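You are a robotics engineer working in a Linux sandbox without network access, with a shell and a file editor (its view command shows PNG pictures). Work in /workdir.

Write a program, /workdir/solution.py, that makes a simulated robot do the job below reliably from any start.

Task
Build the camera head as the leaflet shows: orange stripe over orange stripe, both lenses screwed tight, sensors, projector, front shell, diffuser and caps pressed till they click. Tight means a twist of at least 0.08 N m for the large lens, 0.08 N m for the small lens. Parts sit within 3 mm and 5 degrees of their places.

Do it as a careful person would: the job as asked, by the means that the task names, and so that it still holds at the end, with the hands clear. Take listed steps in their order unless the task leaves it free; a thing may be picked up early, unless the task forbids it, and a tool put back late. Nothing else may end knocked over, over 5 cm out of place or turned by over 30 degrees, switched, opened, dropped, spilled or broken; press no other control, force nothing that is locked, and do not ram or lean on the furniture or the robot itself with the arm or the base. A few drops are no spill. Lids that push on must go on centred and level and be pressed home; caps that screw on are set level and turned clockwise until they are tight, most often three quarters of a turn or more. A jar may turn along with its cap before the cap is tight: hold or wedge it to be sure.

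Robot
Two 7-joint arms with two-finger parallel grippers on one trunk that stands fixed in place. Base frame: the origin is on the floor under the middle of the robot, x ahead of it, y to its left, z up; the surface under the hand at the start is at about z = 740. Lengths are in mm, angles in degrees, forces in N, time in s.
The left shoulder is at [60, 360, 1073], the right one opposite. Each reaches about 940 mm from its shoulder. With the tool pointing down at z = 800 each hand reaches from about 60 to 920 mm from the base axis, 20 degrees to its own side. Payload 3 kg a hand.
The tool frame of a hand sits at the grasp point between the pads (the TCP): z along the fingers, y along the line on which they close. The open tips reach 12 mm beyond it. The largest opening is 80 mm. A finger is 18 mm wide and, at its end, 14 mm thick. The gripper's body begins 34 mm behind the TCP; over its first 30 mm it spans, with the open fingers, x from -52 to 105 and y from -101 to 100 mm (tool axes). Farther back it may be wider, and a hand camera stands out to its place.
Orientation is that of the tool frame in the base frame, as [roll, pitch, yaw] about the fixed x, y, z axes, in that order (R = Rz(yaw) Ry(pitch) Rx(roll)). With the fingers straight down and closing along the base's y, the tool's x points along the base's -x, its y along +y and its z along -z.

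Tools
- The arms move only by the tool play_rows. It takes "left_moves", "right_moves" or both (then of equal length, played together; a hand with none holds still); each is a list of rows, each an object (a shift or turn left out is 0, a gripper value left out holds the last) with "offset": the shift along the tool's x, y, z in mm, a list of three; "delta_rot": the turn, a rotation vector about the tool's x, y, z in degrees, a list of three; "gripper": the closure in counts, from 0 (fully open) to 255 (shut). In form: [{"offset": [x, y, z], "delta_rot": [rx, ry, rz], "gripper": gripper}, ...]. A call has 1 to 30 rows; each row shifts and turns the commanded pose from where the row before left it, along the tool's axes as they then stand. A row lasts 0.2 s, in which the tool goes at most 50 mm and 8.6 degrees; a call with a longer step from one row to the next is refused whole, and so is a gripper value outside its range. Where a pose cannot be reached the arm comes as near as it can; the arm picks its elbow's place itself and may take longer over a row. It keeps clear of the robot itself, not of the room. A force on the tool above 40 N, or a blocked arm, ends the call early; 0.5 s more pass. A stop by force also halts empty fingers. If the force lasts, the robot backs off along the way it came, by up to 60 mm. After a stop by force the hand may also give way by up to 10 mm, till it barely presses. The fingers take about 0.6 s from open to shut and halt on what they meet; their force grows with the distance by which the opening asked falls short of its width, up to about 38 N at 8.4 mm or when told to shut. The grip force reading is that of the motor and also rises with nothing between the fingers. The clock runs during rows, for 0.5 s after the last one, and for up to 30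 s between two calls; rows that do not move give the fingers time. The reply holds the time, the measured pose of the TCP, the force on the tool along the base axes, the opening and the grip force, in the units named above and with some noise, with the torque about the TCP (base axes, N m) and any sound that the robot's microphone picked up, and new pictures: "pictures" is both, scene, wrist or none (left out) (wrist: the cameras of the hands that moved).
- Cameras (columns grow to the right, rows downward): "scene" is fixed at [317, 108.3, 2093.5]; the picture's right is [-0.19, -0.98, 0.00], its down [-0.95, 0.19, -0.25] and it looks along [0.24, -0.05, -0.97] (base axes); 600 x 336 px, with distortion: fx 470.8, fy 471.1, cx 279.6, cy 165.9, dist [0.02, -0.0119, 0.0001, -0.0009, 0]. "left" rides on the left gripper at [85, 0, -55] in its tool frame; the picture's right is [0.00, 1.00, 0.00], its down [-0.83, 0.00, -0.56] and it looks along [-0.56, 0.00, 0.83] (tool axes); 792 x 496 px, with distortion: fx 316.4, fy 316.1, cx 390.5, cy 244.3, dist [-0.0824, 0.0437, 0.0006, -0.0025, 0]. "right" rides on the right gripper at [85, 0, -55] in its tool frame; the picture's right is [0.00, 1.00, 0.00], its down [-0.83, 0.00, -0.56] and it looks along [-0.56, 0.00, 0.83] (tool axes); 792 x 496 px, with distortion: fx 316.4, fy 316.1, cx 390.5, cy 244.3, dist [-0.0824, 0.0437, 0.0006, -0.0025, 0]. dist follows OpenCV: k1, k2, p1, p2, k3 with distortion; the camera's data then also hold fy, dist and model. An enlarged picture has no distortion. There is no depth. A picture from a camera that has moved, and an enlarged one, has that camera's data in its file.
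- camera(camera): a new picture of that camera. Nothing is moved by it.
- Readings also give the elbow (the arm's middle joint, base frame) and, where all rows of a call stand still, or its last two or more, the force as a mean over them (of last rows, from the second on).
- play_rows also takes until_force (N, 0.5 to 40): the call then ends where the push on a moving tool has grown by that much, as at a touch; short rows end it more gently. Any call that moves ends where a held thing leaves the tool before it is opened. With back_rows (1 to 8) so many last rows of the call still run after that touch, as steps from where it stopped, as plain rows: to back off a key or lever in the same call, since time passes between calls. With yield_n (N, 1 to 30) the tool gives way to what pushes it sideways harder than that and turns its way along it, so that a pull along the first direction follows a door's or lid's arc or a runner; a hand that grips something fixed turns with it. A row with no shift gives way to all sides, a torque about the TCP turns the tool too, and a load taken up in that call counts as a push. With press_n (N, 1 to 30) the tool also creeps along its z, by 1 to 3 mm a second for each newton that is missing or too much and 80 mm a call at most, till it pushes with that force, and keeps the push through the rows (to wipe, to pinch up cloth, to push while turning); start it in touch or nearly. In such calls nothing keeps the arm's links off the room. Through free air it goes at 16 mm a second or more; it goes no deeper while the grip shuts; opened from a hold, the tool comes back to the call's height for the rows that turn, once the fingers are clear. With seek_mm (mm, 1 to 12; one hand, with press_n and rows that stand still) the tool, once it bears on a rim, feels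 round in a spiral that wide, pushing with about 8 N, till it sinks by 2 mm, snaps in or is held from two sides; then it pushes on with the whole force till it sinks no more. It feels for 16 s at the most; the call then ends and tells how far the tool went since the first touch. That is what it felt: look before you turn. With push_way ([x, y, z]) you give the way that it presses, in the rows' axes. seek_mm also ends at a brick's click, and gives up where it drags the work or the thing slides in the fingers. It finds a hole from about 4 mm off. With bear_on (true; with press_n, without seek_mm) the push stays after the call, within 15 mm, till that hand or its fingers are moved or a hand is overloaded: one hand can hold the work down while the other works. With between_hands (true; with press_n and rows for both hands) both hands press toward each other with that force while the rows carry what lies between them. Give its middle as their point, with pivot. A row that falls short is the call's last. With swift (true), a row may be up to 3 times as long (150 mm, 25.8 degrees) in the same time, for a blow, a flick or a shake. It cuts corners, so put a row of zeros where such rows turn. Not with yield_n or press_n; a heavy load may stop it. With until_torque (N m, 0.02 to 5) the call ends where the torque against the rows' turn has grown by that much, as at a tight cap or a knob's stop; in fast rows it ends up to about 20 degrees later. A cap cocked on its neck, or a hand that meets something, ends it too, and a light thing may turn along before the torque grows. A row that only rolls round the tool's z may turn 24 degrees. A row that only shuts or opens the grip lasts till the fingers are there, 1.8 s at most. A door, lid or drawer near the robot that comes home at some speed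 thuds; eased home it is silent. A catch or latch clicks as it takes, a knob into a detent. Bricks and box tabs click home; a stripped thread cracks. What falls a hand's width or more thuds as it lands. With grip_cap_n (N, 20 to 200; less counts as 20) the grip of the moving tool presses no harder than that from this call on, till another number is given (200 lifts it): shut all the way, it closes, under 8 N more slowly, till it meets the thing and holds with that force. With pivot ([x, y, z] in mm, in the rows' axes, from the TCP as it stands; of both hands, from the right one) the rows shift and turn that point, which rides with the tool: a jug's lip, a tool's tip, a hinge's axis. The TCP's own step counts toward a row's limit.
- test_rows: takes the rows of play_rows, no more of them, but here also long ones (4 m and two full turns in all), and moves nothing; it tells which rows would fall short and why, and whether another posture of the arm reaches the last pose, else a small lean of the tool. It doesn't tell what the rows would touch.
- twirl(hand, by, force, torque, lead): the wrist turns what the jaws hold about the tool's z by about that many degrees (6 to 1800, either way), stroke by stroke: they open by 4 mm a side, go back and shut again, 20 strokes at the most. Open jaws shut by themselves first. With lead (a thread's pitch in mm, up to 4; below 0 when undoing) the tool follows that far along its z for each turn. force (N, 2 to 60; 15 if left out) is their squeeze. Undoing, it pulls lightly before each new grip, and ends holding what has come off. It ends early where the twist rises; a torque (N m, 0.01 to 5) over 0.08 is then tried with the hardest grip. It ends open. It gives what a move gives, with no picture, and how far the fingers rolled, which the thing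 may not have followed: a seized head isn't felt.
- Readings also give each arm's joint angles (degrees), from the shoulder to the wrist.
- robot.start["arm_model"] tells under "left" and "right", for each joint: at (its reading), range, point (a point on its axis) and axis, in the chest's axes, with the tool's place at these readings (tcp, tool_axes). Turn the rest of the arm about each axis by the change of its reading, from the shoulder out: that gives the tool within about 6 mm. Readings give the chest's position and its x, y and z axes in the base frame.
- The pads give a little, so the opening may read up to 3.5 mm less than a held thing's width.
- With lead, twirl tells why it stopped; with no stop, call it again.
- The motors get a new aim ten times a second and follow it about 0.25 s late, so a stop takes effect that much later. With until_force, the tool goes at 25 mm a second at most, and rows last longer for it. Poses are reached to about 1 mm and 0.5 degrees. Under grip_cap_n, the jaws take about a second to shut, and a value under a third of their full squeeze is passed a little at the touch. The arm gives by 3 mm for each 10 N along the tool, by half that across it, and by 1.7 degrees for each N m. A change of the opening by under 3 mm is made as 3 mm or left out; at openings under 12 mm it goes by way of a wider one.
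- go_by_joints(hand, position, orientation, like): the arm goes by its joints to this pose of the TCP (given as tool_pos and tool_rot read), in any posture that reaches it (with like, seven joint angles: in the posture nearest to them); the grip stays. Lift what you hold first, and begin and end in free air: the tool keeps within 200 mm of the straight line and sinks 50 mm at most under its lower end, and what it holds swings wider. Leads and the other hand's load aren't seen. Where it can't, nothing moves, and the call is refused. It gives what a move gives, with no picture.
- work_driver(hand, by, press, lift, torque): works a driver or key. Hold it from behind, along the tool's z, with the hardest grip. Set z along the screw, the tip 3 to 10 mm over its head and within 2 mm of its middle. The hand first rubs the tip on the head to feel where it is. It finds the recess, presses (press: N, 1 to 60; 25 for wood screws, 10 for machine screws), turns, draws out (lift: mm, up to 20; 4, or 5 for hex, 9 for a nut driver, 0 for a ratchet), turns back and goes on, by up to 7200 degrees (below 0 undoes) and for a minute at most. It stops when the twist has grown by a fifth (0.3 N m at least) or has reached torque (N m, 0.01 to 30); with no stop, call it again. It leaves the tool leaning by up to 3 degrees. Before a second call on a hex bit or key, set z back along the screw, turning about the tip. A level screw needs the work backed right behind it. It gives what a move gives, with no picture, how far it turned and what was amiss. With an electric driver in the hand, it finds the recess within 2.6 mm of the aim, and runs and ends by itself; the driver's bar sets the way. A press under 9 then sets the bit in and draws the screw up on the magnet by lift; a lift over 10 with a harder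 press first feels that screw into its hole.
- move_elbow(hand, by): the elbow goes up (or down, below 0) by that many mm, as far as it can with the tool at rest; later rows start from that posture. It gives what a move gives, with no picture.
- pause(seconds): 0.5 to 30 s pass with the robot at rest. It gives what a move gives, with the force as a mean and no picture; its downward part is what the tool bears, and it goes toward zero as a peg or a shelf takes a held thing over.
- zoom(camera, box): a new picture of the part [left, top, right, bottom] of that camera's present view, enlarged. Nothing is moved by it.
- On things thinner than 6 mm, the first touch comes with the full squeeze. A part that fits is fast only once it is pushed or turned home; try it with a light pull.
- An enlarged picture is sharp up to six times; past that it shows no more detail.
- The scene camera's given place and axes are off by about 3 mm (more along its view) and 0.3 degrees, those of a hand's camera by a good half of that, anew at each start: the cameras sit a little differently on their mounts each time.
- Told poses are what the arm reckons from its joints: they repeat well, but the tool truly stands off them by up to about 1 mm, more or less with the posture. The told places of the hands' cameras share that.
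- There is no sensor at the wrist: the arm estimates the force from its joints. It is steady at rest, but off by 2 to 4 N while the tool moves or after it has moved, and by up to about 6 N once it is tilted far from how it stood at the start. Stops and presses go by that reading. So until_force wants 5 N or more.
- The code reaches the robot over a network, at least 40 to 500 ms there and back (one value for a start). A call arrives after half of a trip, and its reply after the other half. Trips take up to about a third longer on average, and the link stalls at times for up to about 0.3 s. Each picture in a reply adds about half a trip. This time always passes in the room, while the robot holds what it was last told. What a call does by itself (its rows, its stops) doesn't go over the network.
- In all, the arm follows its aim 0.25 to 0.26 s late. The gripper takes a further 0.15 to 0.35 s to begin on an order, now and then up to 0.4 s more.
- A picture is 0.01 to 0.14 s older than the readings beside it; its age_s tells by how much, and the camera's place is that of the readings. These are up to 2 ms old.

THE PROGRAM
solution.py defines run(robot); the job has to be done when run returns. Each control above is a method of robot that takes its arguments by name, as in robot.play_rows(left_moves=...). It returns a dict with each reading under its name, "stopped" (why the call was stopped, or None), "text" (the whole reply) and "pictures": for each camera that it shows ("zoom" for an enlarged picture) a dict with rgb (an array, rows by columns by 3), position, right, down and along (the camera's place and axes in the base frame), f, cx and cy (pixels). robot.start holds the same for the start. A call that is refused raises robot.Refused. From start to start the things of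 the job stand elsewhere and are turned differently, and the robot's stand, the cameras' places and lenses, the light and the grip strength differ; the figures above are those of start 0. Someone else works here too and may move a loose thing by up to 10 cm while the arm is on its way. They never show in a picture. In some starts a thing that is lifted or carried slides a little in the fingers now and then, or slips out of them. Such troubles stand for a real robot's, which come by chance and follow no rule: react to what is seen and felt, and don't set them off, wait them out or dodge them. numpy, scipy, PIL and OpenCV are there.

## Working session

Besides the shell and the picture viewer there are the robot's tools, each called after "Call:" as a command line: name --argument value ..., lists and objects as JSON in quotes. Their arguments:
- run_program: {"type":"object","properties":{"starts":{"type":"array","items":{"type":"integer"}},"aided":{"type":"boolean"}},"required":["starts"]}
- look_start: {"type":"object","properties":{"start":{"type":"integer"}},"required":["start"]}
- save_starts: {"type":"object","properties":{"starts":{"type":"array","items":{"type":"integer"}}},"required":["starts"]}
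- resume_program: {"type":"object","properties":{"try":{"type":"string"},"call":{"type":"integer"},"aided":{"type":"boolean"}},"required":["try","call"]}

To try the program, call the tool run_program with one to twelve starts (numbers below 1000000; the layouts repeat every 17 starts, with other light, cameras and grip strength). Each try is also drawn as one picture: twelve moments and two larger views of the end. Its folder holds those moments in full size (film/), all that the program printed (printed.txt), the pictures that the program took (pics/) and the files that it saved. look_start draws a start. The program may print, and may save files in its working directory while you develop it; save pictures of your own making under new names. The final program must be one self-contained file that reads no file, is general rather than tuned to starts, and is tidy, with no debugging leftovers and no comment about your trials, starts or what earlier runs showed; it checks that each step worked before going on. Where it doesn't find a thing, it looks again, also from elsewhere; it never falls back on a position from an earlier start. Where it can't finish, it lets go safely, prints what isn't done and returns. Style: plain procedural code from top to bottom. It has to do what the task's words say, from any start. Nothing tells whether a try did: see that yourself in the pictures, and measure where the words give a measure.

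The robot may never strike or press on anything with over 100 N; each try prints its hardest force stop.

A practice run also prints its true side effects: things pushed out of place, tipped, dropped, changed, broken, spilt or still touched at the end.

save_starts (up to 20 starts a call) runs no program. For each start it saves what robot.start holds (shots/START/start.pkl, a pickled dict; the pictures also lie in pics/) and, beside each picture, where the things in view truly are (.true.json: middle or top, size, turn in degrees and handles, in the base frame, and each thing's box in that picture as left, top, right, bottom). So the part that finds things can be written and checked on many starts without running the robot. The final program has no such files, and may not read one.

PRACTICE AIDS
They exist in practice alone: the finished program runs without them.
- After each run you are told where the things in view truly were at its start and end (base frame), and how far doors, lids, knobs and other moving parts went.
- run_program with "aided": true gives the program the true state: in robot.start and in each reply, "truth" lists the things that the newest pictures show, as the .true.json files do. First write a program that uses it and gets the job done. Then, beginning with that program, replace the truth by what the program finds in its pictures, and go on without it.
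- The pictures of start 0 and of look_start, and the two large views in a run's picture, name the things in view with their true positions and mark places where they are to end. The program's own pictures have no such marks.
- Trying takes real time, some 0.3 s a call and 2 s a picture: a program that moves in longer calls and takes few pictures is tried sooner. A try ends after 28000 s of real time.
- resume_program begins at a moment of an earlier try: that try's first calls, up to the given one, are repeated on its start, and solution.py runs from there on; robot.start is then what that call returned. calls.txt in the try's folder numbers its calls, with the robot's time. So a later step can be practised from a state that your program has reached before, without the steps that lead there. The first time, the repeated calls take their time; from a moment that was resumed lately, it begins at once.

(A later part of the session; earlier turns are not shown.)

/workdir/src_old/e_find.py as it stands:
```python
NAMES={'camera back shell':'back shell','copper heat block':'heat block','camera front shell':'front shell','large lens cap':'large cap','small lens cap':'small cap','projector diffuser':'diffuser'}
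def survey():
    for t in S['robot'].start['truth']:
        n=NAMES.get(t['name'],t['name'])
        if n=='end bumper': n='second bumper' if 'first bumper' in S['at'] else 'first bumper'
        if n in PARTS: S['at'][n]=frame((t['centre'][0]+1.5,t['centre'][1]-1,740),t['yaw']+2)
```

```bash
cd /workdir; cat src/c_fit.py src/c_see.py
```

```text
# ---------------------------------------------------------------- fitting a shape to the edges in a picture


def project(pic, points):
    C = apply(inv(pic['T']), points)
    return pic['f'] * C[..., :2] / np.maximum(C[..., 2:], 1.0) + (pic['cx'], pic['cy'])


def on_plane(pic, uv, z):
    """Where the rays through these pixels meet the level plane at the height z."""
    uv = (np.asarray(uv, float) - (pic['cx'], pic['cy'])) / pic['f']
    rays = np.concatenate([uv, np.ones_like(uv[..., :1])], -1) @ pic['T'][:3, :3].T
    eye = pic['T'][:3, 3]
    return eye + rays * (z - eye[2]) / np.minimum(rays[..., 2:], -1e-3)


def hidden(points, eye, solids, T, grow):
    """Which of the points the solids at the pose T hide from the eye."""
    points, eye = apply(inv(T), points), apply(inv(T), eye)
    d = eye - points
    d[np.abs(d) < 1e-6] = 1e-6
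    out = np.zeros(len(points), bool)
    for x, y, hx, hy, z0, z1, is_round in solids:
        a = (np.array([x - hx, y - hy, z0]) - grow - points) / d
        b = (np.array([x + hx, y + hy, z1]) + grow - points) / d
        near, far = np.minimum(a, b).max(1), np.maximum(a, b).min(1)
        if is_round:
            e = points[:, :2] - (x, y)
            dd = (d[:, :2] ** 2).sum(1)
            mid = -(e * d[:, :2]).sum(1) / dd
            half = np.sqrt(np.maximum(mid ** 2 - ((e ** 2).sum(1) - (hx + grow) ** 2) / dd, 0))
            near, far = np.maximum(near, mid - half), np.minimum(far, mid + half)
        out |= np.maximum(near, 0) < np.minimum(far, 1)
    return out


def contour(model, eye):
    """Points, directions and weights of the model's edges as they show from the eye, in the model's frame."""
    E = model['edges']
    points, along, n1, n2, r = E[:, :3], E[:, 3:6], E[:, 6:9], E[:, 9:12], E[:, 12:]
    view = unit(eye - points)
    a, b = (n1 * view).sum(1) > 0, (n2 * view).sum(1) > 0
    out = unit(np.cross(along, view))
    out *= np.sign((out * (n1 + n2)).sum(1, keepdims=True))
    crease = a & b
    out[crease] = unit(n1 + n2)[crease]
    points, along, weight = [points + r * out], [along], [np.where(crease & (r[:, 0] > 0), 0.3, 1.0) * (a | b)]
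    for x, y, radius, _, z0, z1, is_round in model['solids']:
        if is_round:
            e = eye[:2] - (x, y)
            spread = np.arccos(radius / max(norm(e), radius))
            z = np.linspace(z0 + 0.7, z1 - 0.7, 2 + int((z1 - z0) / 1.6))
            for angle in np.arctan2(e[1], e[0]) + np.array([-spread, spread]):
                points.append(np.stack([0 * z + x + radius * np.cos(angle), 0 * z + y + radius * np.sin(angle), z], 1))
                along.append(np.tile(Z, (len(z), 1)))
                weight.append(np.full(len(z), float(spread > 0.3)))
    return np.vstack(points), np.vstack(along), np.concatenate(weight)


def visible_edges(pic, model, T, covers, pivot):
    """The edge samples in view: pixels, normals, weights, pixels per mm, and their shift for a twist about pivot."""
    eye = pic['T'][:3, 3]
    points, along, weight = contour(model, apply(inv(T), eye))
    points, along = apply(T, points), along @ T[:3, :3].T
    uv = project(pic, points)
    height, width = pic['tone'].shape[:2]
    scale = pic['f'] / norm(points - eye, axis=1)
    tangent = project(pic, points + along) - uv
    keep = (weight > 0) & (uv > 4).all(1) & (uv < (width - 5, height - 5)).all(1) & (norm(tangent, axis=1) > 0.25 * scale)
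    keep &= ~hidden(points, eye, model['solids'], T, -0.45)
    for solids, at in covers:
        keep &= ~hidden(points, eye, solids, at, 0.8)
    points, uv, weight, scale = points[keep], uv[keep], weight[keep], scale[keep]
    normal = unit(tangent[keep])[:, ::-1] * (1, -1)
    local = apply(inv(pivot), points)
    shifts = [((project(pic, apply(pivot @ twist(0.01 * d), local)) - uv) * normal).sum(1) / 0.01 for d in np.eye(6)]
    return uv, normal, weight, scale, np.array(shifts).T


def edge_profiles(pic, uv, normal, reach):
    """How strongly the colour changes across each edge sample, from -reach to reach pixels."""
    s = np.arange(-reach - 1, reach + 2)
    tangent = normal[:, ::-1] * (1, -1)
    total = 0
    for k in (-3, -1.5, 0, 1.5, 3):
        at = (uv + k * tangent)[:, None] + s[None, :, None] * normal[:, None]
        total = total + cv2.remap(pic['tone'], at.astype(np.float32), None, cv2.INTER_LINEAR, borderMode=cv2.BORDER_REPLICATE)
    return norm(total[:, 2:] - total[:, :-2], axis=2) / 5


def nearest_edges(strength, sigma):
    """For each profile the offset of its best peak near the middle, and how clear that peak is (0 to 1)."""
    reach = strength.shape[1] // 2
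    s = np.arange(-reach, reach + 1)
    peak = np.zeros(strength.shape, bool)
    peak[:, 1:-1] = (strength[:, 1:-1] >= strength[:, :-2]) & (strength[:, 1:-1] > strength[:, 2:])
    score = peak * strength / (strength + 25) * np.exp(-0.5 * (s / sigma[:, None]) ** 2)
    best = np.clip(score.argmax(1), 1, 2 * reach - 1)
    rows = np.arange(len(best))
    a, b, c = strength[rows, best - 1], strength[rows, best], strength[rows, best + 1]
    offset = s[best] + np.clip(0.5 * (a - c) / np.minimum(a - 2 * b + c, -1e-6), -0.5, 0.5)
    return offset, b ** 2 / (b ** 2 + 25) * (score.max(1) > 0)


def search_edges(pic, model, T, covers, pivot, span):
    """The twist within +-span, out of a grid, that lays the most edge samples on edges of the picture."""
    uv, normal, weight, scale, shifts = visible_edges(pic, model, T, covers, pivot)
    if len(uv) < 15:
        return np.zeros(6)
    pixels = np.sqrt((shifts ** 2).mean(0)) * span
    step = max(0.2 * scale.mean(), 1.0)
    while np.prod(2 * np.ceil(pixels / step) + 1) > 12000:
        step *= 1.2
    axes = [np.linspace(-s, s, 2 * int(np.ceil(p / step)) + 1) for s, p in zip(span, pixels)]
    grid = np.array(list(itertools.product(*axes)))
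    reach = int((np.abs(shifts) @ span).max()) + 2
    strength = edge_profiles(pic, uv, normal, reach)
    strength = cv2.GaussianBlur(strength ** 2 / (strength ** 2 + 100), (0, 0), sigmaX=step, sigmaY=1e-3)
    index = np.rint(grid @ shifts.T).astype(int) + reach
    score = strength[np.arange(len(uv)), index] @ weight
    return grid[np.argmax(score * (1 - 0.03 * ((grid / np.maximum(span, 1e-6)) ** 2).sum(1)))]


def fit(views, T, span, slack, axes=None):
    """The pose near T that matches the views, each (picture, model, covers), and the share of edges that match.

    span is the range that is searched and slack the doubt about T, both as twists about axes (T's own by default).
    """
    pivot = T if axes is None else axes
    local = inv(pivot) @ T
    span, slack = np.array(span, float), np.array(slack, float)
    d = np.zeros(6)
    for share in (1.0, 0.3) if span.any() else ():
        at = pivot @ twist(d)
        d = d + search_edges(views[0][0], views[0][1], at @ local, views[0][2], at, share * span)
    matched = 0.0
    for sigma in (0.9, 0.6, 0.4, 0.3, 0.3, 0.25):
        H, g = np.diag(1 / slack ** 2), -d / slack ** 2
        hits = total = 0.0
        at = pivot @ twist(d)
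        for pic, model, covers in views:
            uv, normal, weight, scale, shifts = visible_edges(pic, model, at @ local, covers, at)
            if len(uv) < 15:
                return T, 0.0
            width = np.maximum(sigma * scale, 1.2)
            error, clear = nearest_edges(edge_profiles(pic, uv, normal, int(3 * width.max()) + 2), width)
            w = weight * clear / (1 + (2 * error / width) ** 2) / (0.3 * scale) ** 2
            H, g = H + shifts.T @ (shifts * w[:, None]), g + shifts.T @ (w * error)
            hits += (weight * (np.abs(error) < 1.2 * width) * np.minimum(2 * clear, 1)).sum()
            total += weight.sum()
        d = d + np.linalg.solve(H, g)
        matched = hits / total
    return pivot @ twist(d) @ local, matched




# ---------------------------------------------------------------- finding the parts in a picture

HUES = {'yellow': (-110, -66), 'orange': (-66, -24), 'red': (-24, 25), 'purple': (25, 88), 'blue': (112, 180)}


def colour_masks(rgb, table):
    """Where the picture shows each hue, white, dark, and anything at all but the table, which has the given colour."""
    level = np.log(cv2.GaussianBlur(rgb.astype(np.float32), (0, 0), 0.8) + 6) - np.log(table + 6)
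    tint = level[..., ::2] - level[..., 1:2]
    light = (level + np.log((table + 6) / (table[1] + 6))).max(2)
    chroma = tint - (0.24, 0.15)
    hue, vivid = np.degrees(np.arctan2(chroma[..., 1], chroma[..., 0])), norm(chroma, axis=2) > 0.17
    masks = {name: vivid & (light > -1.1) & (low <= hue) & (hue < high) for name, (low, high) in HUES.items()}
    masks['white'] = ~vivid & (light > 0.1)
    masks['dark'] = light < -0.45
    masks['thing'] = (norm(cv2.GaussianBlur(tint, (0, 0), 0.6), axis=2) > 0.16) | (light < -1.05) | (light > 0.45)
    return masks


def masks_of(pic):
    """The colour masks, taken against the green of the table as this picture shows it."""
    if 'masks' not in pic:
        rgb = cv2.blur(pic['rgb'], (5, 5))[::4, ::4].reshape(-1, 3).astype(float)
        tint = np.log((rgb[:, ::2] + 6) / (rgb[:, 1:2] + 6))
        green = (tint[:, 0] < -0.15) & (tint[:, 1] < -0.07) & (tint[:, 0] > -0.5)
        pic['masks'] = colour_masks(pic['rgb'], np.median(rgb[green], 0) if green.mean() > 0.02 else np.array([92.0, 120, 101]))
    return pic['masks']


def pieces(mask, least):
    """The connected pieces of the mask, with small gaps closed, each as the (column, row) of its pixels."""
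    mask = cv2.morphologyEx(mask.astype(np.uint8), cv2.MORPH_CLOSE, np.ones((3, 3)))
    count, labels, stats, _ = cv2.connectedComponentsWithStats(mask)
    return [np.argwhere(labels == i)[:, ::-1] for i in range(1, count) if stats[i, cv2.CC_STAT_AREA] >= least]


def hull(uv):
    return cv2.convexHull(np.asarray(uv, np.float32))[:, 0]


def centre(polygon):
    m = cv2.moments(polygon)
    return np.array([m['m10'], m['m01']]) / max(m['m00'], 1e-6)


def area_of(pic, *polygons):
    mask = np.zeros(pic['rgb'].shape[:2], np.uint8)
    for polygon in polygons:
        cv2.fillConvexPoly(mask, np.rint(np.clip(polygon, -9999, 9999)).astype(np.int32), 1)
    return mask > 0


def mask_of(pic, solids, T, grow=0.0):
    solids = np.array(solids) + grow * np.array([0, 0, 1, 1, -1, 1, 0])
    return area_of(pic, *[hull(project(pic, apply(T, outline([solid])))) for solid in solids])


def steep(pic, uv):
    """Whether the camera looks down steeply enough at these pixels to tell places on the table."""
    return unit(on_plane(pic, uv, TABLE) - pic['T'][:3, 3])[..., 2] < -0.66


def shade(pic, polygon):
    """Tells things without a hue apart: the big shells are grey, small things black or silver by their rim."""
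    if cv2.contourArea(on_plane(pic, polygon, TABLE)[:, :2].astype(np.float32)) > 4000:
        return 'grey'
    middle = centre(polygon)
    rim = area_of(pic, middle + 0.92 * (polygon - middle)) & ~area_of(pic, middle + 0.76 * (polygon - middle))
    return 'black' if masks_of(pic)['dark'][rim].sum() > 0.6 * rim.sum() else 'silver'


def patches(pic):
    """The outlines of the things that stand free on the table, each with its colour."""
    masks = masks_of(pic)
    hand = mask_of(pic, *pic['fingers'], 2)
    height, width = hand.shape
    for uv in pieces(masks['thing'] | hand, 60):
        at = uv[:, 1], uv[:, 0]
        if (uv < 2).any() or (uv > (width - 3, height - 3)).any() or hand[at].any() or not steep(pic, uv.mean(0)):
            continue
        whole, inside = hull(uv), np.zeros_like(hand)
        inside[at] = True
        shares = {colour: masks[colour][at].mean() for colour in HUES}
        main = max(shares, key=shares.get)
        yield whole, main if shares[main] > 0.22 else shade(pic, whole)
        # Things that touch in the picture come apart by their hues.
        tinted = [(hull(piece), colour) for colour in HUES for piece in pieces(inside & masks[colour], 150)]
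        tinted = [patch for patch in tinted if cv2.contourArea(patch[0]) < 0.6 * cv2.contourArea(whole)]
        if tinted:
            yield from tinted
            rest = inside & ~area_of(pic, *[polygon for polygon, _ in tinted])
            for piece in pieces(cv2.morphologyEx(rest.astype(np.uint8), cv2.MORPH_OPEN, np.ones((7, 7))), 150):
                yield hull(piece), shade(pic, hull(piece))


def rests(name):
    """The ways in which the part can rest on the table, as poses about a point under its middle."""
    length, _, height = PARTS[name]['size']
    lying = [frame((-height / 2, 0, length / 2), 0, 90)] if 'lens' in name else []
    return [frame()] + lying


def match_outline(pic, polygon, name, rest):
    """By what share the part's outline covers the polygon at best, and its pose for that."""
    points = apply(rest, outline(solids_of(name)))
    if PARTS[name]['colour'] == 'silver' and upright(rest):
        points = points[points[:, 2] > points[:, 2].max() - 1]  # its sides mirror the table
    z = TABLE + points[:, 2].mean()
    goal, area = on_plane(pic, centre(polygon), z), cv2.contourArea(polygon)

    def tried(yaw):
        T = frame((*goal[:2], TABLE), yaw)
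        for _ in range(2):
            T[:3, 3] += goal - on_plane(pic, centre(hull(project(pic, apply(T, points)))), z)
        seen = hull(project(pic, apply(T, points)))
        common = cv2.intersectConvexConvex(seen, polygon)[0]
        return common / (area + cv2.contourArea(seen) - common), yaw, T @ rest

    if not 0.4 < area / cv2.contourArea(hull(project(pic, points + (*goal[:2], TABLE)))) < 2.5:
        return 0.0, frame()
    period = min(PARTS[name]['turn'], 180) if upright(rest) else 360
    best = max(map(tried, np.arange(0, period + 1, 10)), key=lambda t: t[0])
    if period:
        best = max(map(tried, best[1] + np.arange(-6, 7, 1.5)), key=lambda t: t[0])
    return best[0], best[2]


def fit_level(views, model, T, shift, turn, rise=0.02):
    """Fits a thing that rests on something level to the views, each (picture, covers): it may be shifted and turned."""
    axes = frame(apply(T, outline(model['solids'])).mean(0))
    return fit([(pic, model, covers) for pic, covers in views], T, (shift, shift, 0, 0, 0, turn),
               (shift + 1, shift + 1, rise, 0.01, 0.01, turn + 1), axes)


def free_turn(name, T, turn):
    return turn if PARTS[name]['turn'] or not upright(T) else 0


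def mark_shows(pic, name, T):
    """How much more of the part's mark shows where it should than at the other end, from -1 to 1."""
    colour, solid = PARTS[name]['mark']
    places = [mask_of(pic, [solid], T @ frame(yaw=yaw)) for yaw in (0, 180)]
    here, there = [masks_of(pic)[colour][place].sum() / (place.sum() + 1) for place in places]
    return here - there


def recognise(pic, name, T, covers, shift, turn, either_way=True):
    """Fits the part near T, either way round where its ends differ; gives its pose and the share of edges that match."""
    guesses = [T, T @ frame(yaw=180)] if either_way and PARTS[name]['mark'] else [T]
    fits = [fit_level([(pic, covers)], model_of(name), guess, shift, free_turn(name, T, turn)) for guess in guesses]
    return max(fits, key=lambda f: f[1] + (2 * mark_shows(pic, name, f[0]) if len(fits) > 1 else 0))


def sightings(pic, names):
    """For each thing in the picture, which of these parts it may be: {name: (score, pose)}."""
    out = []
    for polygon, colour in patches(pic):
        may_be = {}
        for name in names:
            for rest in rests(name) if PARTS[name]['colour'] == colour or name == BASE else ():
                overlap, T = match_outline(pic, polygon, name, rest)
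                if overlap > (0.85 if PARTS[name]['colour'] == 'grey' else 0.62):
                    T, matched = recognise(pic, name, T, [pic['fingers']], 2, 5)
                    if overlap * matched > may_be.get(name, (0.3,))[0]:
                        may_be[name] = overlap * matched, T
        if may_be:
            out.append(may_be)
    return out


def identify(seen, names):
    """Shares the names out among the things that were sighted, one each; gives {name: (score, pose)}."""
    places, groups = [], []
    for may_be in seen:
        name = max(may_be, key=lambda n: may_be[n][0])
        place = middle_of(name, may_be[name][1])[:2]
        near = [i for i, p in enumerate(places) if norm(p - place) < 16]
        if near:
            groups[near[0]].append(may_be)
        else:
            places.append(place)
            groups.append([may_be])
    scores = np.array([[sum(m[n][0] for m in group if n in m) / (len(group) + 0.2) for n in names] for group in groups])
    out = {}
    for i, j in zip(*linear_sum_assignment(-scores.reshape(-1, len(names)))):
        if scores[i, j] > 0.3:
            poses = [m[names[j]] for m in groups[i] if names[j] in m]
            stands = sum(score * (1 if upright(T) else -0.8) for score, T in poses) > 0
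            out[names[j]] = max((p for p in poses if upright(p[1]) == stands), key=lambda p: p[0])
    return out


def white_edge(pic):
    """The edge nearest to the robot of anything big and white in the picture, as points on the table."""
    masks = masks_of(pic)
    edge = []
    for uv in pieces(masks['thing'] & ~mask_of(pic, *pic['fingers'], 4), 3000):
        white = on_plane(pic, uv[masks['white'][uv[:, 1], uv[:, 0]]], TABLE)[:, :2]
        white = white[(white[:, 0] > 650) & (norm(white - pic['T'][:2, 3], axis=1) < 480)]
        if len(white) > 1500:
            strip = np.rint(white[:, 1] / 6)
            edge += [white[strip == k][white[strip == k, 0].argmin()] for k in np.unique(strip)]
    return edge


def leaflet_points(edge):
    """Points on the leaflet, whose foot is the longest straight part of the white edge; it leans away from the robot."""
    if len(edge) < 20:
        return np.zeros((0, 3))
    edge = np.array(edge)
    best = np.zeros(len(edge), bool)
    for yaw in np.arange(-35, 35.1, 0.5):
        depth = edge @ frame(yaw=yaw)[:2, 0]
        near = np.abs(depth[:, None] - depth) < 4
        if near.sum(1).max() > best.sum():
            best, T = near[near.sum(1).argmax()], frame(yaw=yaw)
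    depth, along = (edge[best] @ T[:2, :2]).T
    along = along[np.abs(along - np.median(along)) < 420]
    unseen = max(420 - np.ptp(along), 0)
    across = np.linspace(along.min() - unseen, along.max() + unseen, 45)
    front = [(0.48 * h, y, h) for h in range(0, 275, 10) for y in across]
    sides = [(x, y, h) for x in range(0, 200, 10) for h in range(0, min(2 * x, 275), 12) for y in across[[0, -1]]]
    return apply(T, np.array(front + sides) + (depth.mean() - 4, 0, TABLE))
```

```bash
cd /workdir; cat src/d_motion.py src/e_find.py
```

```text
# ---------------------------------------------------------------- the arms and the room that they have

HANDS = ('left', 'right')
SIDE = {'left': 1, 'right': -1}
MOUNT = frame((85, 0, -55), 0, -np.degrees(np.arctan2(85, 125))) @ frame(yaw=90)
# Palm, camera with its stalk, the box opposite, and the wrist, in the tool frame.
BODY = np.array([box(22, 101, -70, -34), box(30, 104, -110, -70), box(13, 14, -88, -51, (87, 0)), box(6, 14, -80, -57, (105, 0)),
                 box(25, 5, -104, -72, (52, 0)), box(14, 17, -86, -47, (-39, 0)), box(40, 42, -148, -105, (-32, 48)),
                 box(48, 48, -260, -105)], float)
BODY_CORNERS = outline(BODY)
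GIVE = 0.3  # mm per N along the tool


def other(hand):
    return 'right' if hand == 'left' else 'left'


def reading(hand, key):
    return S['reply'][f'{hand}_{key}']


def measured(hand):
    T = frame(reading(hand, 'tool_pos'))
    T[:3, :3] = Rotation.from_euler('xyz', reading(hand, 'tool_rot'), degrees=True).as_matrix()
    return T


def bearing(hand, T):
    d = T[:3, 3] - S['shoulder'][hand]
    return np.degrees(np.arctan2(d[1], d[0]))


def wrist_turn(hand, T):
    """The tool's yaw against the arm's bearing, counted from the middle of the last joint's range."""
    return wrap(yaw_of(T) - bearing(hand, T) + 45 * SIDE[hand])


def stretch(hand, T):
    """How far the wrist is from the shoulder at this pose of the tool; the straight arm spans 719 mm."""
    axis = T[:3, 2]
    d = T[:3, 3] - 207 * axis - S['shoulder'][hand]
    return norm(d - 88 * unit(d - axis * (d @ axis)))


def in_reach(hand, T, spare=0.0):
    return 260 < stretch(hand, T) < 708 - spare and abs(wrist_turn(hand, T)) < 156 - spare


def drawn_in(hand, T, distance):
    return frame(-distance * frame(yaw=bearing(hand, T))[:3, 0]) @ T


def obstacles(*but):
    """Points in all that stands on the table."""
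    but += S['held'][:1] if S['held'] else ()
    return np.vstack([S['leaflet']] + [apply(T, filled(solids_of(name))) for name, T in S['at'].items() if name not in but])


def distance(points, solids, T):
    """The least distance of the points from the solids at the pose T, up to 40 mm."""
    points = apply(inv(T), points)
    middle = np.c_[solids[:, :2], solids[:, 4:6].mean(1)]
    half = np.c_[solids[:, 2:4], np.ptp(solids[:, 4:6], axis=1) / 2]
    points = points[((points > (middle - half).min(0) - 40) & (points < (middle + half).max(0) + 40)).all(1)]
    return norm(np.maximum(np.abs(points[:, None] - middle) - half, 0), axis=2).min(initial=40)


def room(T, gap, points):
    """How far the hand stays from the points, and its body from the table."""
    above_table = apply(T, BODY_CORNERS)[:, 2].min() - TABLE
    return min(distance(points, hand_solids(gap)[1:], T), distance(points, BODY, T), above_table)


# ---------------------------------------------------------------- moving


def counts(gap):
    return int(np.clip(round(255 * (1 - gap / 80)), 0, 255))


def play(hand, rows, **options):
    """Plays the rows; tells whether they ran to their end."""
    for i in range(0, len(rows), 30):
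        S['reply'] = S['robot'].play_rows(**{f'{hand}_moves': rows[i:i + 30]}, **options)
        S['clicked'] |= 'snap' in S['reply']['text'] or 'click' in S['reply']['text']
        if S['reply']['stopped']:
            log('stopped', S['reply']['stopped'], quiet='until_force' in options)
            return False
    return True


def set_gap(hand, gap):
    play(hand, [{'gripper': counts(gap)}])


def between(hand, a, b, step):
    """Poses from a to b on a straight line, turning the way that the wrist allows; b alone if the two are the same."""
    turn = wrist_turn(hand, b) + bearing(hand, b) - wrist_turn(hand, a) - bearing(hand, a)
    rest = untwist(inv(frame(yaw=turn) @ a) @ b)[3:]
    n = int(max(1, np.ceil(norm(b[:3, 3] - a[:3, 3]) / step), np.ceil((abs(turn) + norm(rest)) / 8.4)))
    poses = []
    for s in np.arange(1, n + 1) / n:
        T = frame(yaw=s * turn) @ a @ twist(np.r_[0, 0, 0, s * rest])
        T[:3, 3] = a[:3, 3] + s * (b[:3, 3] - a[:3, 3])
        poses.append(T)
    return poses


def path(hand, stops, step):
    return [stops[0]] + [T for a, b in zip(stops, stops[1:]) for T in between(hand, a, b, step)]


def move(hand, *targets, step=40.0, **options):
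    """Goes through the targets in straight lines; tells whether nothing stopped it."""
    poses = path(hand, [S['aim'][hand], *targets], step)
    steps = [untwist(inv(a) @ b) for a, b in zip(poses, poses[1:])]
    done = play(hand, [{'offset': d[:3].tolist(), 'delta_rot': d[3:].tolist()} for d in steps], **options)
    S['aim'][hand] = poses[-1] if done else measured(hand)
    return done


def go(hand, *targets, step=40.0):
    """A move through free air that comes to rest at each target; tells whether it got there.

    Rows count from the pose that was last commanded, which readings show only with some scatter; so the aim is
    drawn a part of the way toward the reading, and all the way if the hand ends wide of it."""
    for _ in range(2):
        if not move(hand, *[T for T in targets for _ in range(2)], step=step):
            return False
        error = untwist(inv(targets[-1]) @ measured(hand))
        wide = max(norm(error[:3]), 2 * norm(error[3:]))
        S['aim'][hand] = targets[-1] @ twist(error * (1 if wide > 1.8 else 0.3))
        if wide <= 1.8:
            return True
        log('wide', hand, error.round(1), round(stretch(hand, targets[-1])), round(wrist_turn(hand, targets[-1])), quiet=wide < 4)
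        targets = targets[-1:]
    return wide < 4


def lower(hand, T, step):
    """Goes straight down to T, or till it touches something; gives how far above T it ends."""
    if not move(hand, T, step=step, until_force=8):
        S['aim'][hand] = at_height(T, measured(hand)[2, 3])
    return measured(hand)[2, 3] - T[2, 3]


def route(hand, goal):
    """Stops on a way to the goal, up, across and down, that keeps the hand and its load clear and within reach."""
    start, points, gap = S['aim'][hand], obstacles(), reading(hand, 'finger_gap')
    load = (solids_of(S['held'][0]), S['held'][1]) if S['held'] else None
    lowest = max(start[2, 3], goal[2, 3])
    if norm(start[:2, 3] - goal[:2, 3]) > 100:
        lowest = max(lowest, TABLE + 55 + (norm(load[1][:3, 3]) if load else 70))
    best = None
    for z, pull in itertools.product(lowest + np.arange(0, 240, 15), (0, 120)):
        a, b = at_height(start, z), at_height(goal, z)
        stops = [a, *[drawn_in(hand, T, pull) for T in (a, b) if pull and T[0, 3] > 600], b]
        poses = path(hand, stops, 20)
        clear = min(min(room(T, gap, points), distance(points, load[0], T @ load[1]) if load else 40) for T in poses)
        merit = min(clear, 12) - max(0, max(stretch(hand, T) for T in poses) - 712)
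        if best is None or merit > best[0] + 1:
            best = merit, stops
        if merit >= 12:
            break
    log('route', round(best[0], 1), quiet=best[0] > 6)
    stops = [start, *best[1], goal]
    return [b for a, b in zip(stops, stops[1:]) if norm(untwist(inv(a) @ b)) > 1] or [goal]


def travel(hand, goal):
    """Clears the other hand out of the way, then goes to the goal; tells whether it got there."""
    park(other(hand))
    S['parked'].discard(hand)
    return go(hand, *route(hand, goal), goal, step=30 if S['held'] else 45)


def park(hand):
    if hand not in S['parked']:
        go(hand, *route(hand, tool_pose((380, 440 * SIDE[hand], TABLE + 230))), step=45)
        S['parked'].add(hand)


# ---------------------------------------------------------------- the hand cameras


def snap(hand, points=None):
    """A picture without distortion, enlarged on the points if some are given."""
    lens_data = S['robot'].start['pictures'][hand]
    size = np.array(lens_data['rgb'].shape[1::-1], float)
    low, high = np.zeros(2), size
    tool = measured(hand)
    if points is not None:
        uv = np.clip(project(dict(lens_data, T=tool @ S['mount'][hand]), points), 0, size)
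        half = size * np.clip((np.ptp(uv, axis=0) / size).max() * 0.53, 1 / 12, 0.5)
        middle = np.clip((uv.max(0) + uv.min(0)) / 2, half, size - half)
        low, high = middle - half, middle + half
    picture = S['robot'].zoom(camera=hand, box=[int(v) for v in np.r_[low, high]])['pictures']['zoom']
    axes = np.stack([picture['right'], picture['down'], picture['along']], 1)
    tool[:3, :3] = Rotation.from_matrix(axes @ MOUNT[:3, :3].T).as_matrix()
    tone = cv2.GaussianBlur(np.sqrt(picture['rgb'].astype(np.float32) + 8) * 20, (0, 0), 0.9)
    return {'rgb': picture['rgb'], 'tone': tone, 'f': picture['f'], 'cx': picture['cx'], 'cy': picture['cy'],
            'T': tool @ S['mount'][hand], 'tool': tool, 'fingers': (hand_solids(reading(hand, 'finger_gap')), tool)}


def calibrate(hand):
    """Finds how the camera sits on its mount from where it sees the finger pads at two openings."""
    views = []
    for gap in (72, 14):
        set_gap(hand, gap)
        gap = reading(hand, 'finger_gap')
        pic = snap(hand, apply(measured(hand), outline([box(16, gap / 2 + 18, -8, 14)])))
        views.append((dict(pic, T=MOUNT), finger_pads(gap), []))
    guess = twist(search_edges(*views[0][:2], frame(), [], frame(), np.array([6.0, 6, 6, 0, 0, 0])))
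    T, matched = fit(views, guess, np.zeros(6), (4, 4, 4, 0.15, 0.15, 0.15), guess @ frame(MOUNT[:3, 3]))
    S['mount'][hand] = inv(T) @ MOUNT
    log('calibrated', hand, round(matched, 2), (S['mount'][hand][:3, 3] - MOUNT[:3, 3]).round(2))
    return matched > 0.75


# ---------------------------------------------------------------- looking for the parts, and measuring them

VIEWPOINTS = [(690, 200), (550, 330), (400, 200), (690, -200), (550, -330), (400, -200),
              (560, -60), (700, -420), (330, -400), (300, 60), (700, 420), (330, 400), (740, 30)]


def look_down(x, y):
    """A wide picture of the table from about 300 mm above this place."""
    hand = 'left' if y > 0 else 'right'
    T = tool_pose((x + 72, y, TABLE + 260), 0, 12)
    while stretch(hand, T) > 700:
        T = drawn_in(hand, T, 15)
    set_gap(hand, 0)
    travel(hand, T)
    return snap(hand)


def find(names, first=(), least=0):
    """Looks from more and more places till these parts are found; from the least number also for the leaflet."""
    known = [name for name in S['at'] if name not in names and name not in S['lost']]
    seen, edge, found = [], [], {}
    for count, (x, y) in enumerate([*first, *VIEWPOINTS], 1):
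        pic = look_down(x, y)
        if count <= least:
            edge += white_edge(pic)
            S['leaflet'] = leaflet_points(edge)
        for may_be in sightings(pic, names):
            name = max(may_be, key=lambda n: may_be[n][0])
            place = middle_of(name, may_be[name][1])[None]
            if all(distance(place, solids_of(n), S['at'][n]) > 6 for n in known):
                seen.append(may_be)
        found = identify(seen, names)
        if count >= least and all(name in found and found[name][0] > 0.72 - 0.03 * count for name in names):
            break
    for name, (score, T) in found.items():
        S['at'][name] = T
        S['lost'].discard(name)
        log('found', name, round(score, 2), T, count)
    return len(found) == len(names) and (BASE not in names or check_stripe())


def find_again(name):
    """Looks for a part that is not where it was, first around that place."""
    near = [S['at'][name][:2, 3] + shift for shift in ((-70, 0), (-30, 130), (-30, -130))]
    return find([name], near)


def around(solids, T, margin):
    """Corner points of a box that holds the solids with a margin."""
    corners, margins = outline(solids), np.array([margin, margin, margin / 3])
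    return apply(T, list(itertools.product(*zip(corners.min(0) - margins, corners.max(0) + margins))))


def covers(pic, but):
    """All that may hide the named part in the picture."""
    poses = {name: T for name, T in S['at'].items() if name != BASE and name not in S['lost']}
    if but != BASE:
        poses.update({name: seat_of(name) for name in S['fitted']})
    if S['held']:
        poses[S['held'][0]] = pic['tool'] @ S['held'][1]
    return [pic['fingers']] + [(PARTS[name]['model']['solids'], T) for name, T in poses.items() if name != but]


def inspect(hand, name, either_way=False):
    """Takes a close picture of a part and measures its place; gives the picture, or None if the part is not there."""
    pic = snap(hand, around(solids_of(name), S['at'][name], 12))
    T, matched = recognise(pic, name, S['at'][name], covers(pic, name), 8, 7, either_way)
    log('inspect', name, round(matched, 2), T, untwist(inv(S['at'][name]) @ T)[[0, 1, 5]].round(1), keep=pic if matched < 0.65 else None)
    if matched < 0.55:
        S['lost'].add(name)
        return None
    S['at'][name] = T
    return pic


def open_views(hand, T, shifts):
    """Those of the tool's poses, shifted level from T away from its camera and sideways, that it can take."""
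    points, axes = obstacles(), frame(yaw=yaw_of(T))[:3, :2]
    poses = [frame(axes @ shift) @ T for shift in shifts]
    return [P for P in poses if in_reach(hand, P) and room(P, reading(hand, 'finger_gap'), points) > 8]


def check_stripe():
    """Looks at the back shell's long sides till its stripe shows, which tells its ends apart."""
    for height, yaw, hand in itertools.product((110, 160), (90, -90), sorted(HANDS, key=lambda h: h in S['parked'])):
        T = S['at'][BASE] @ tool_pose((0, 0, height), yaw) @ frame((35, 0, 0))
        if in_reach(hand, T, 10) and room(T, 0, obstacles()) > 12:
            set_gap(hand, 0)
            pic = travel(hand, T) and inspect(hand, BASE, either_way=True)
            log('stripe', pic and round(mark_shows(pic, BASE, S['at'][BASE]), 3), keep=pic or None)
            if pic and mark_shows(pic, BASE, S['at'][BASE]) > 0.015:
                S['lost'].discard(BASE)
                return True
    return False


def seen_in_hand(hand):
    """The held part's pose in the tool frame as the camera sees it, or None."""
    name, held = S['held']
    pic = snap(hand, around(solids_of(name), measured(hand) @ held, 8))
    T, matched = fit([(pic, model_of(name), [pic['fingers']])], pic['tool'] @ held,
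                     (5, 0, 5, 0, 9, 0), (5, 0.3, 5, 0.3, 9, 0.3), pic['tool'])
    log('in hand', round(matched, 2), untwist(inv(pic['tool']) @ T @ inv(held))[[0, 2, 4]].round(2), keep=pic if matched < 0.65 else None)
    return inv(pic['tool']) @ T if matched > 0.55 else None
```

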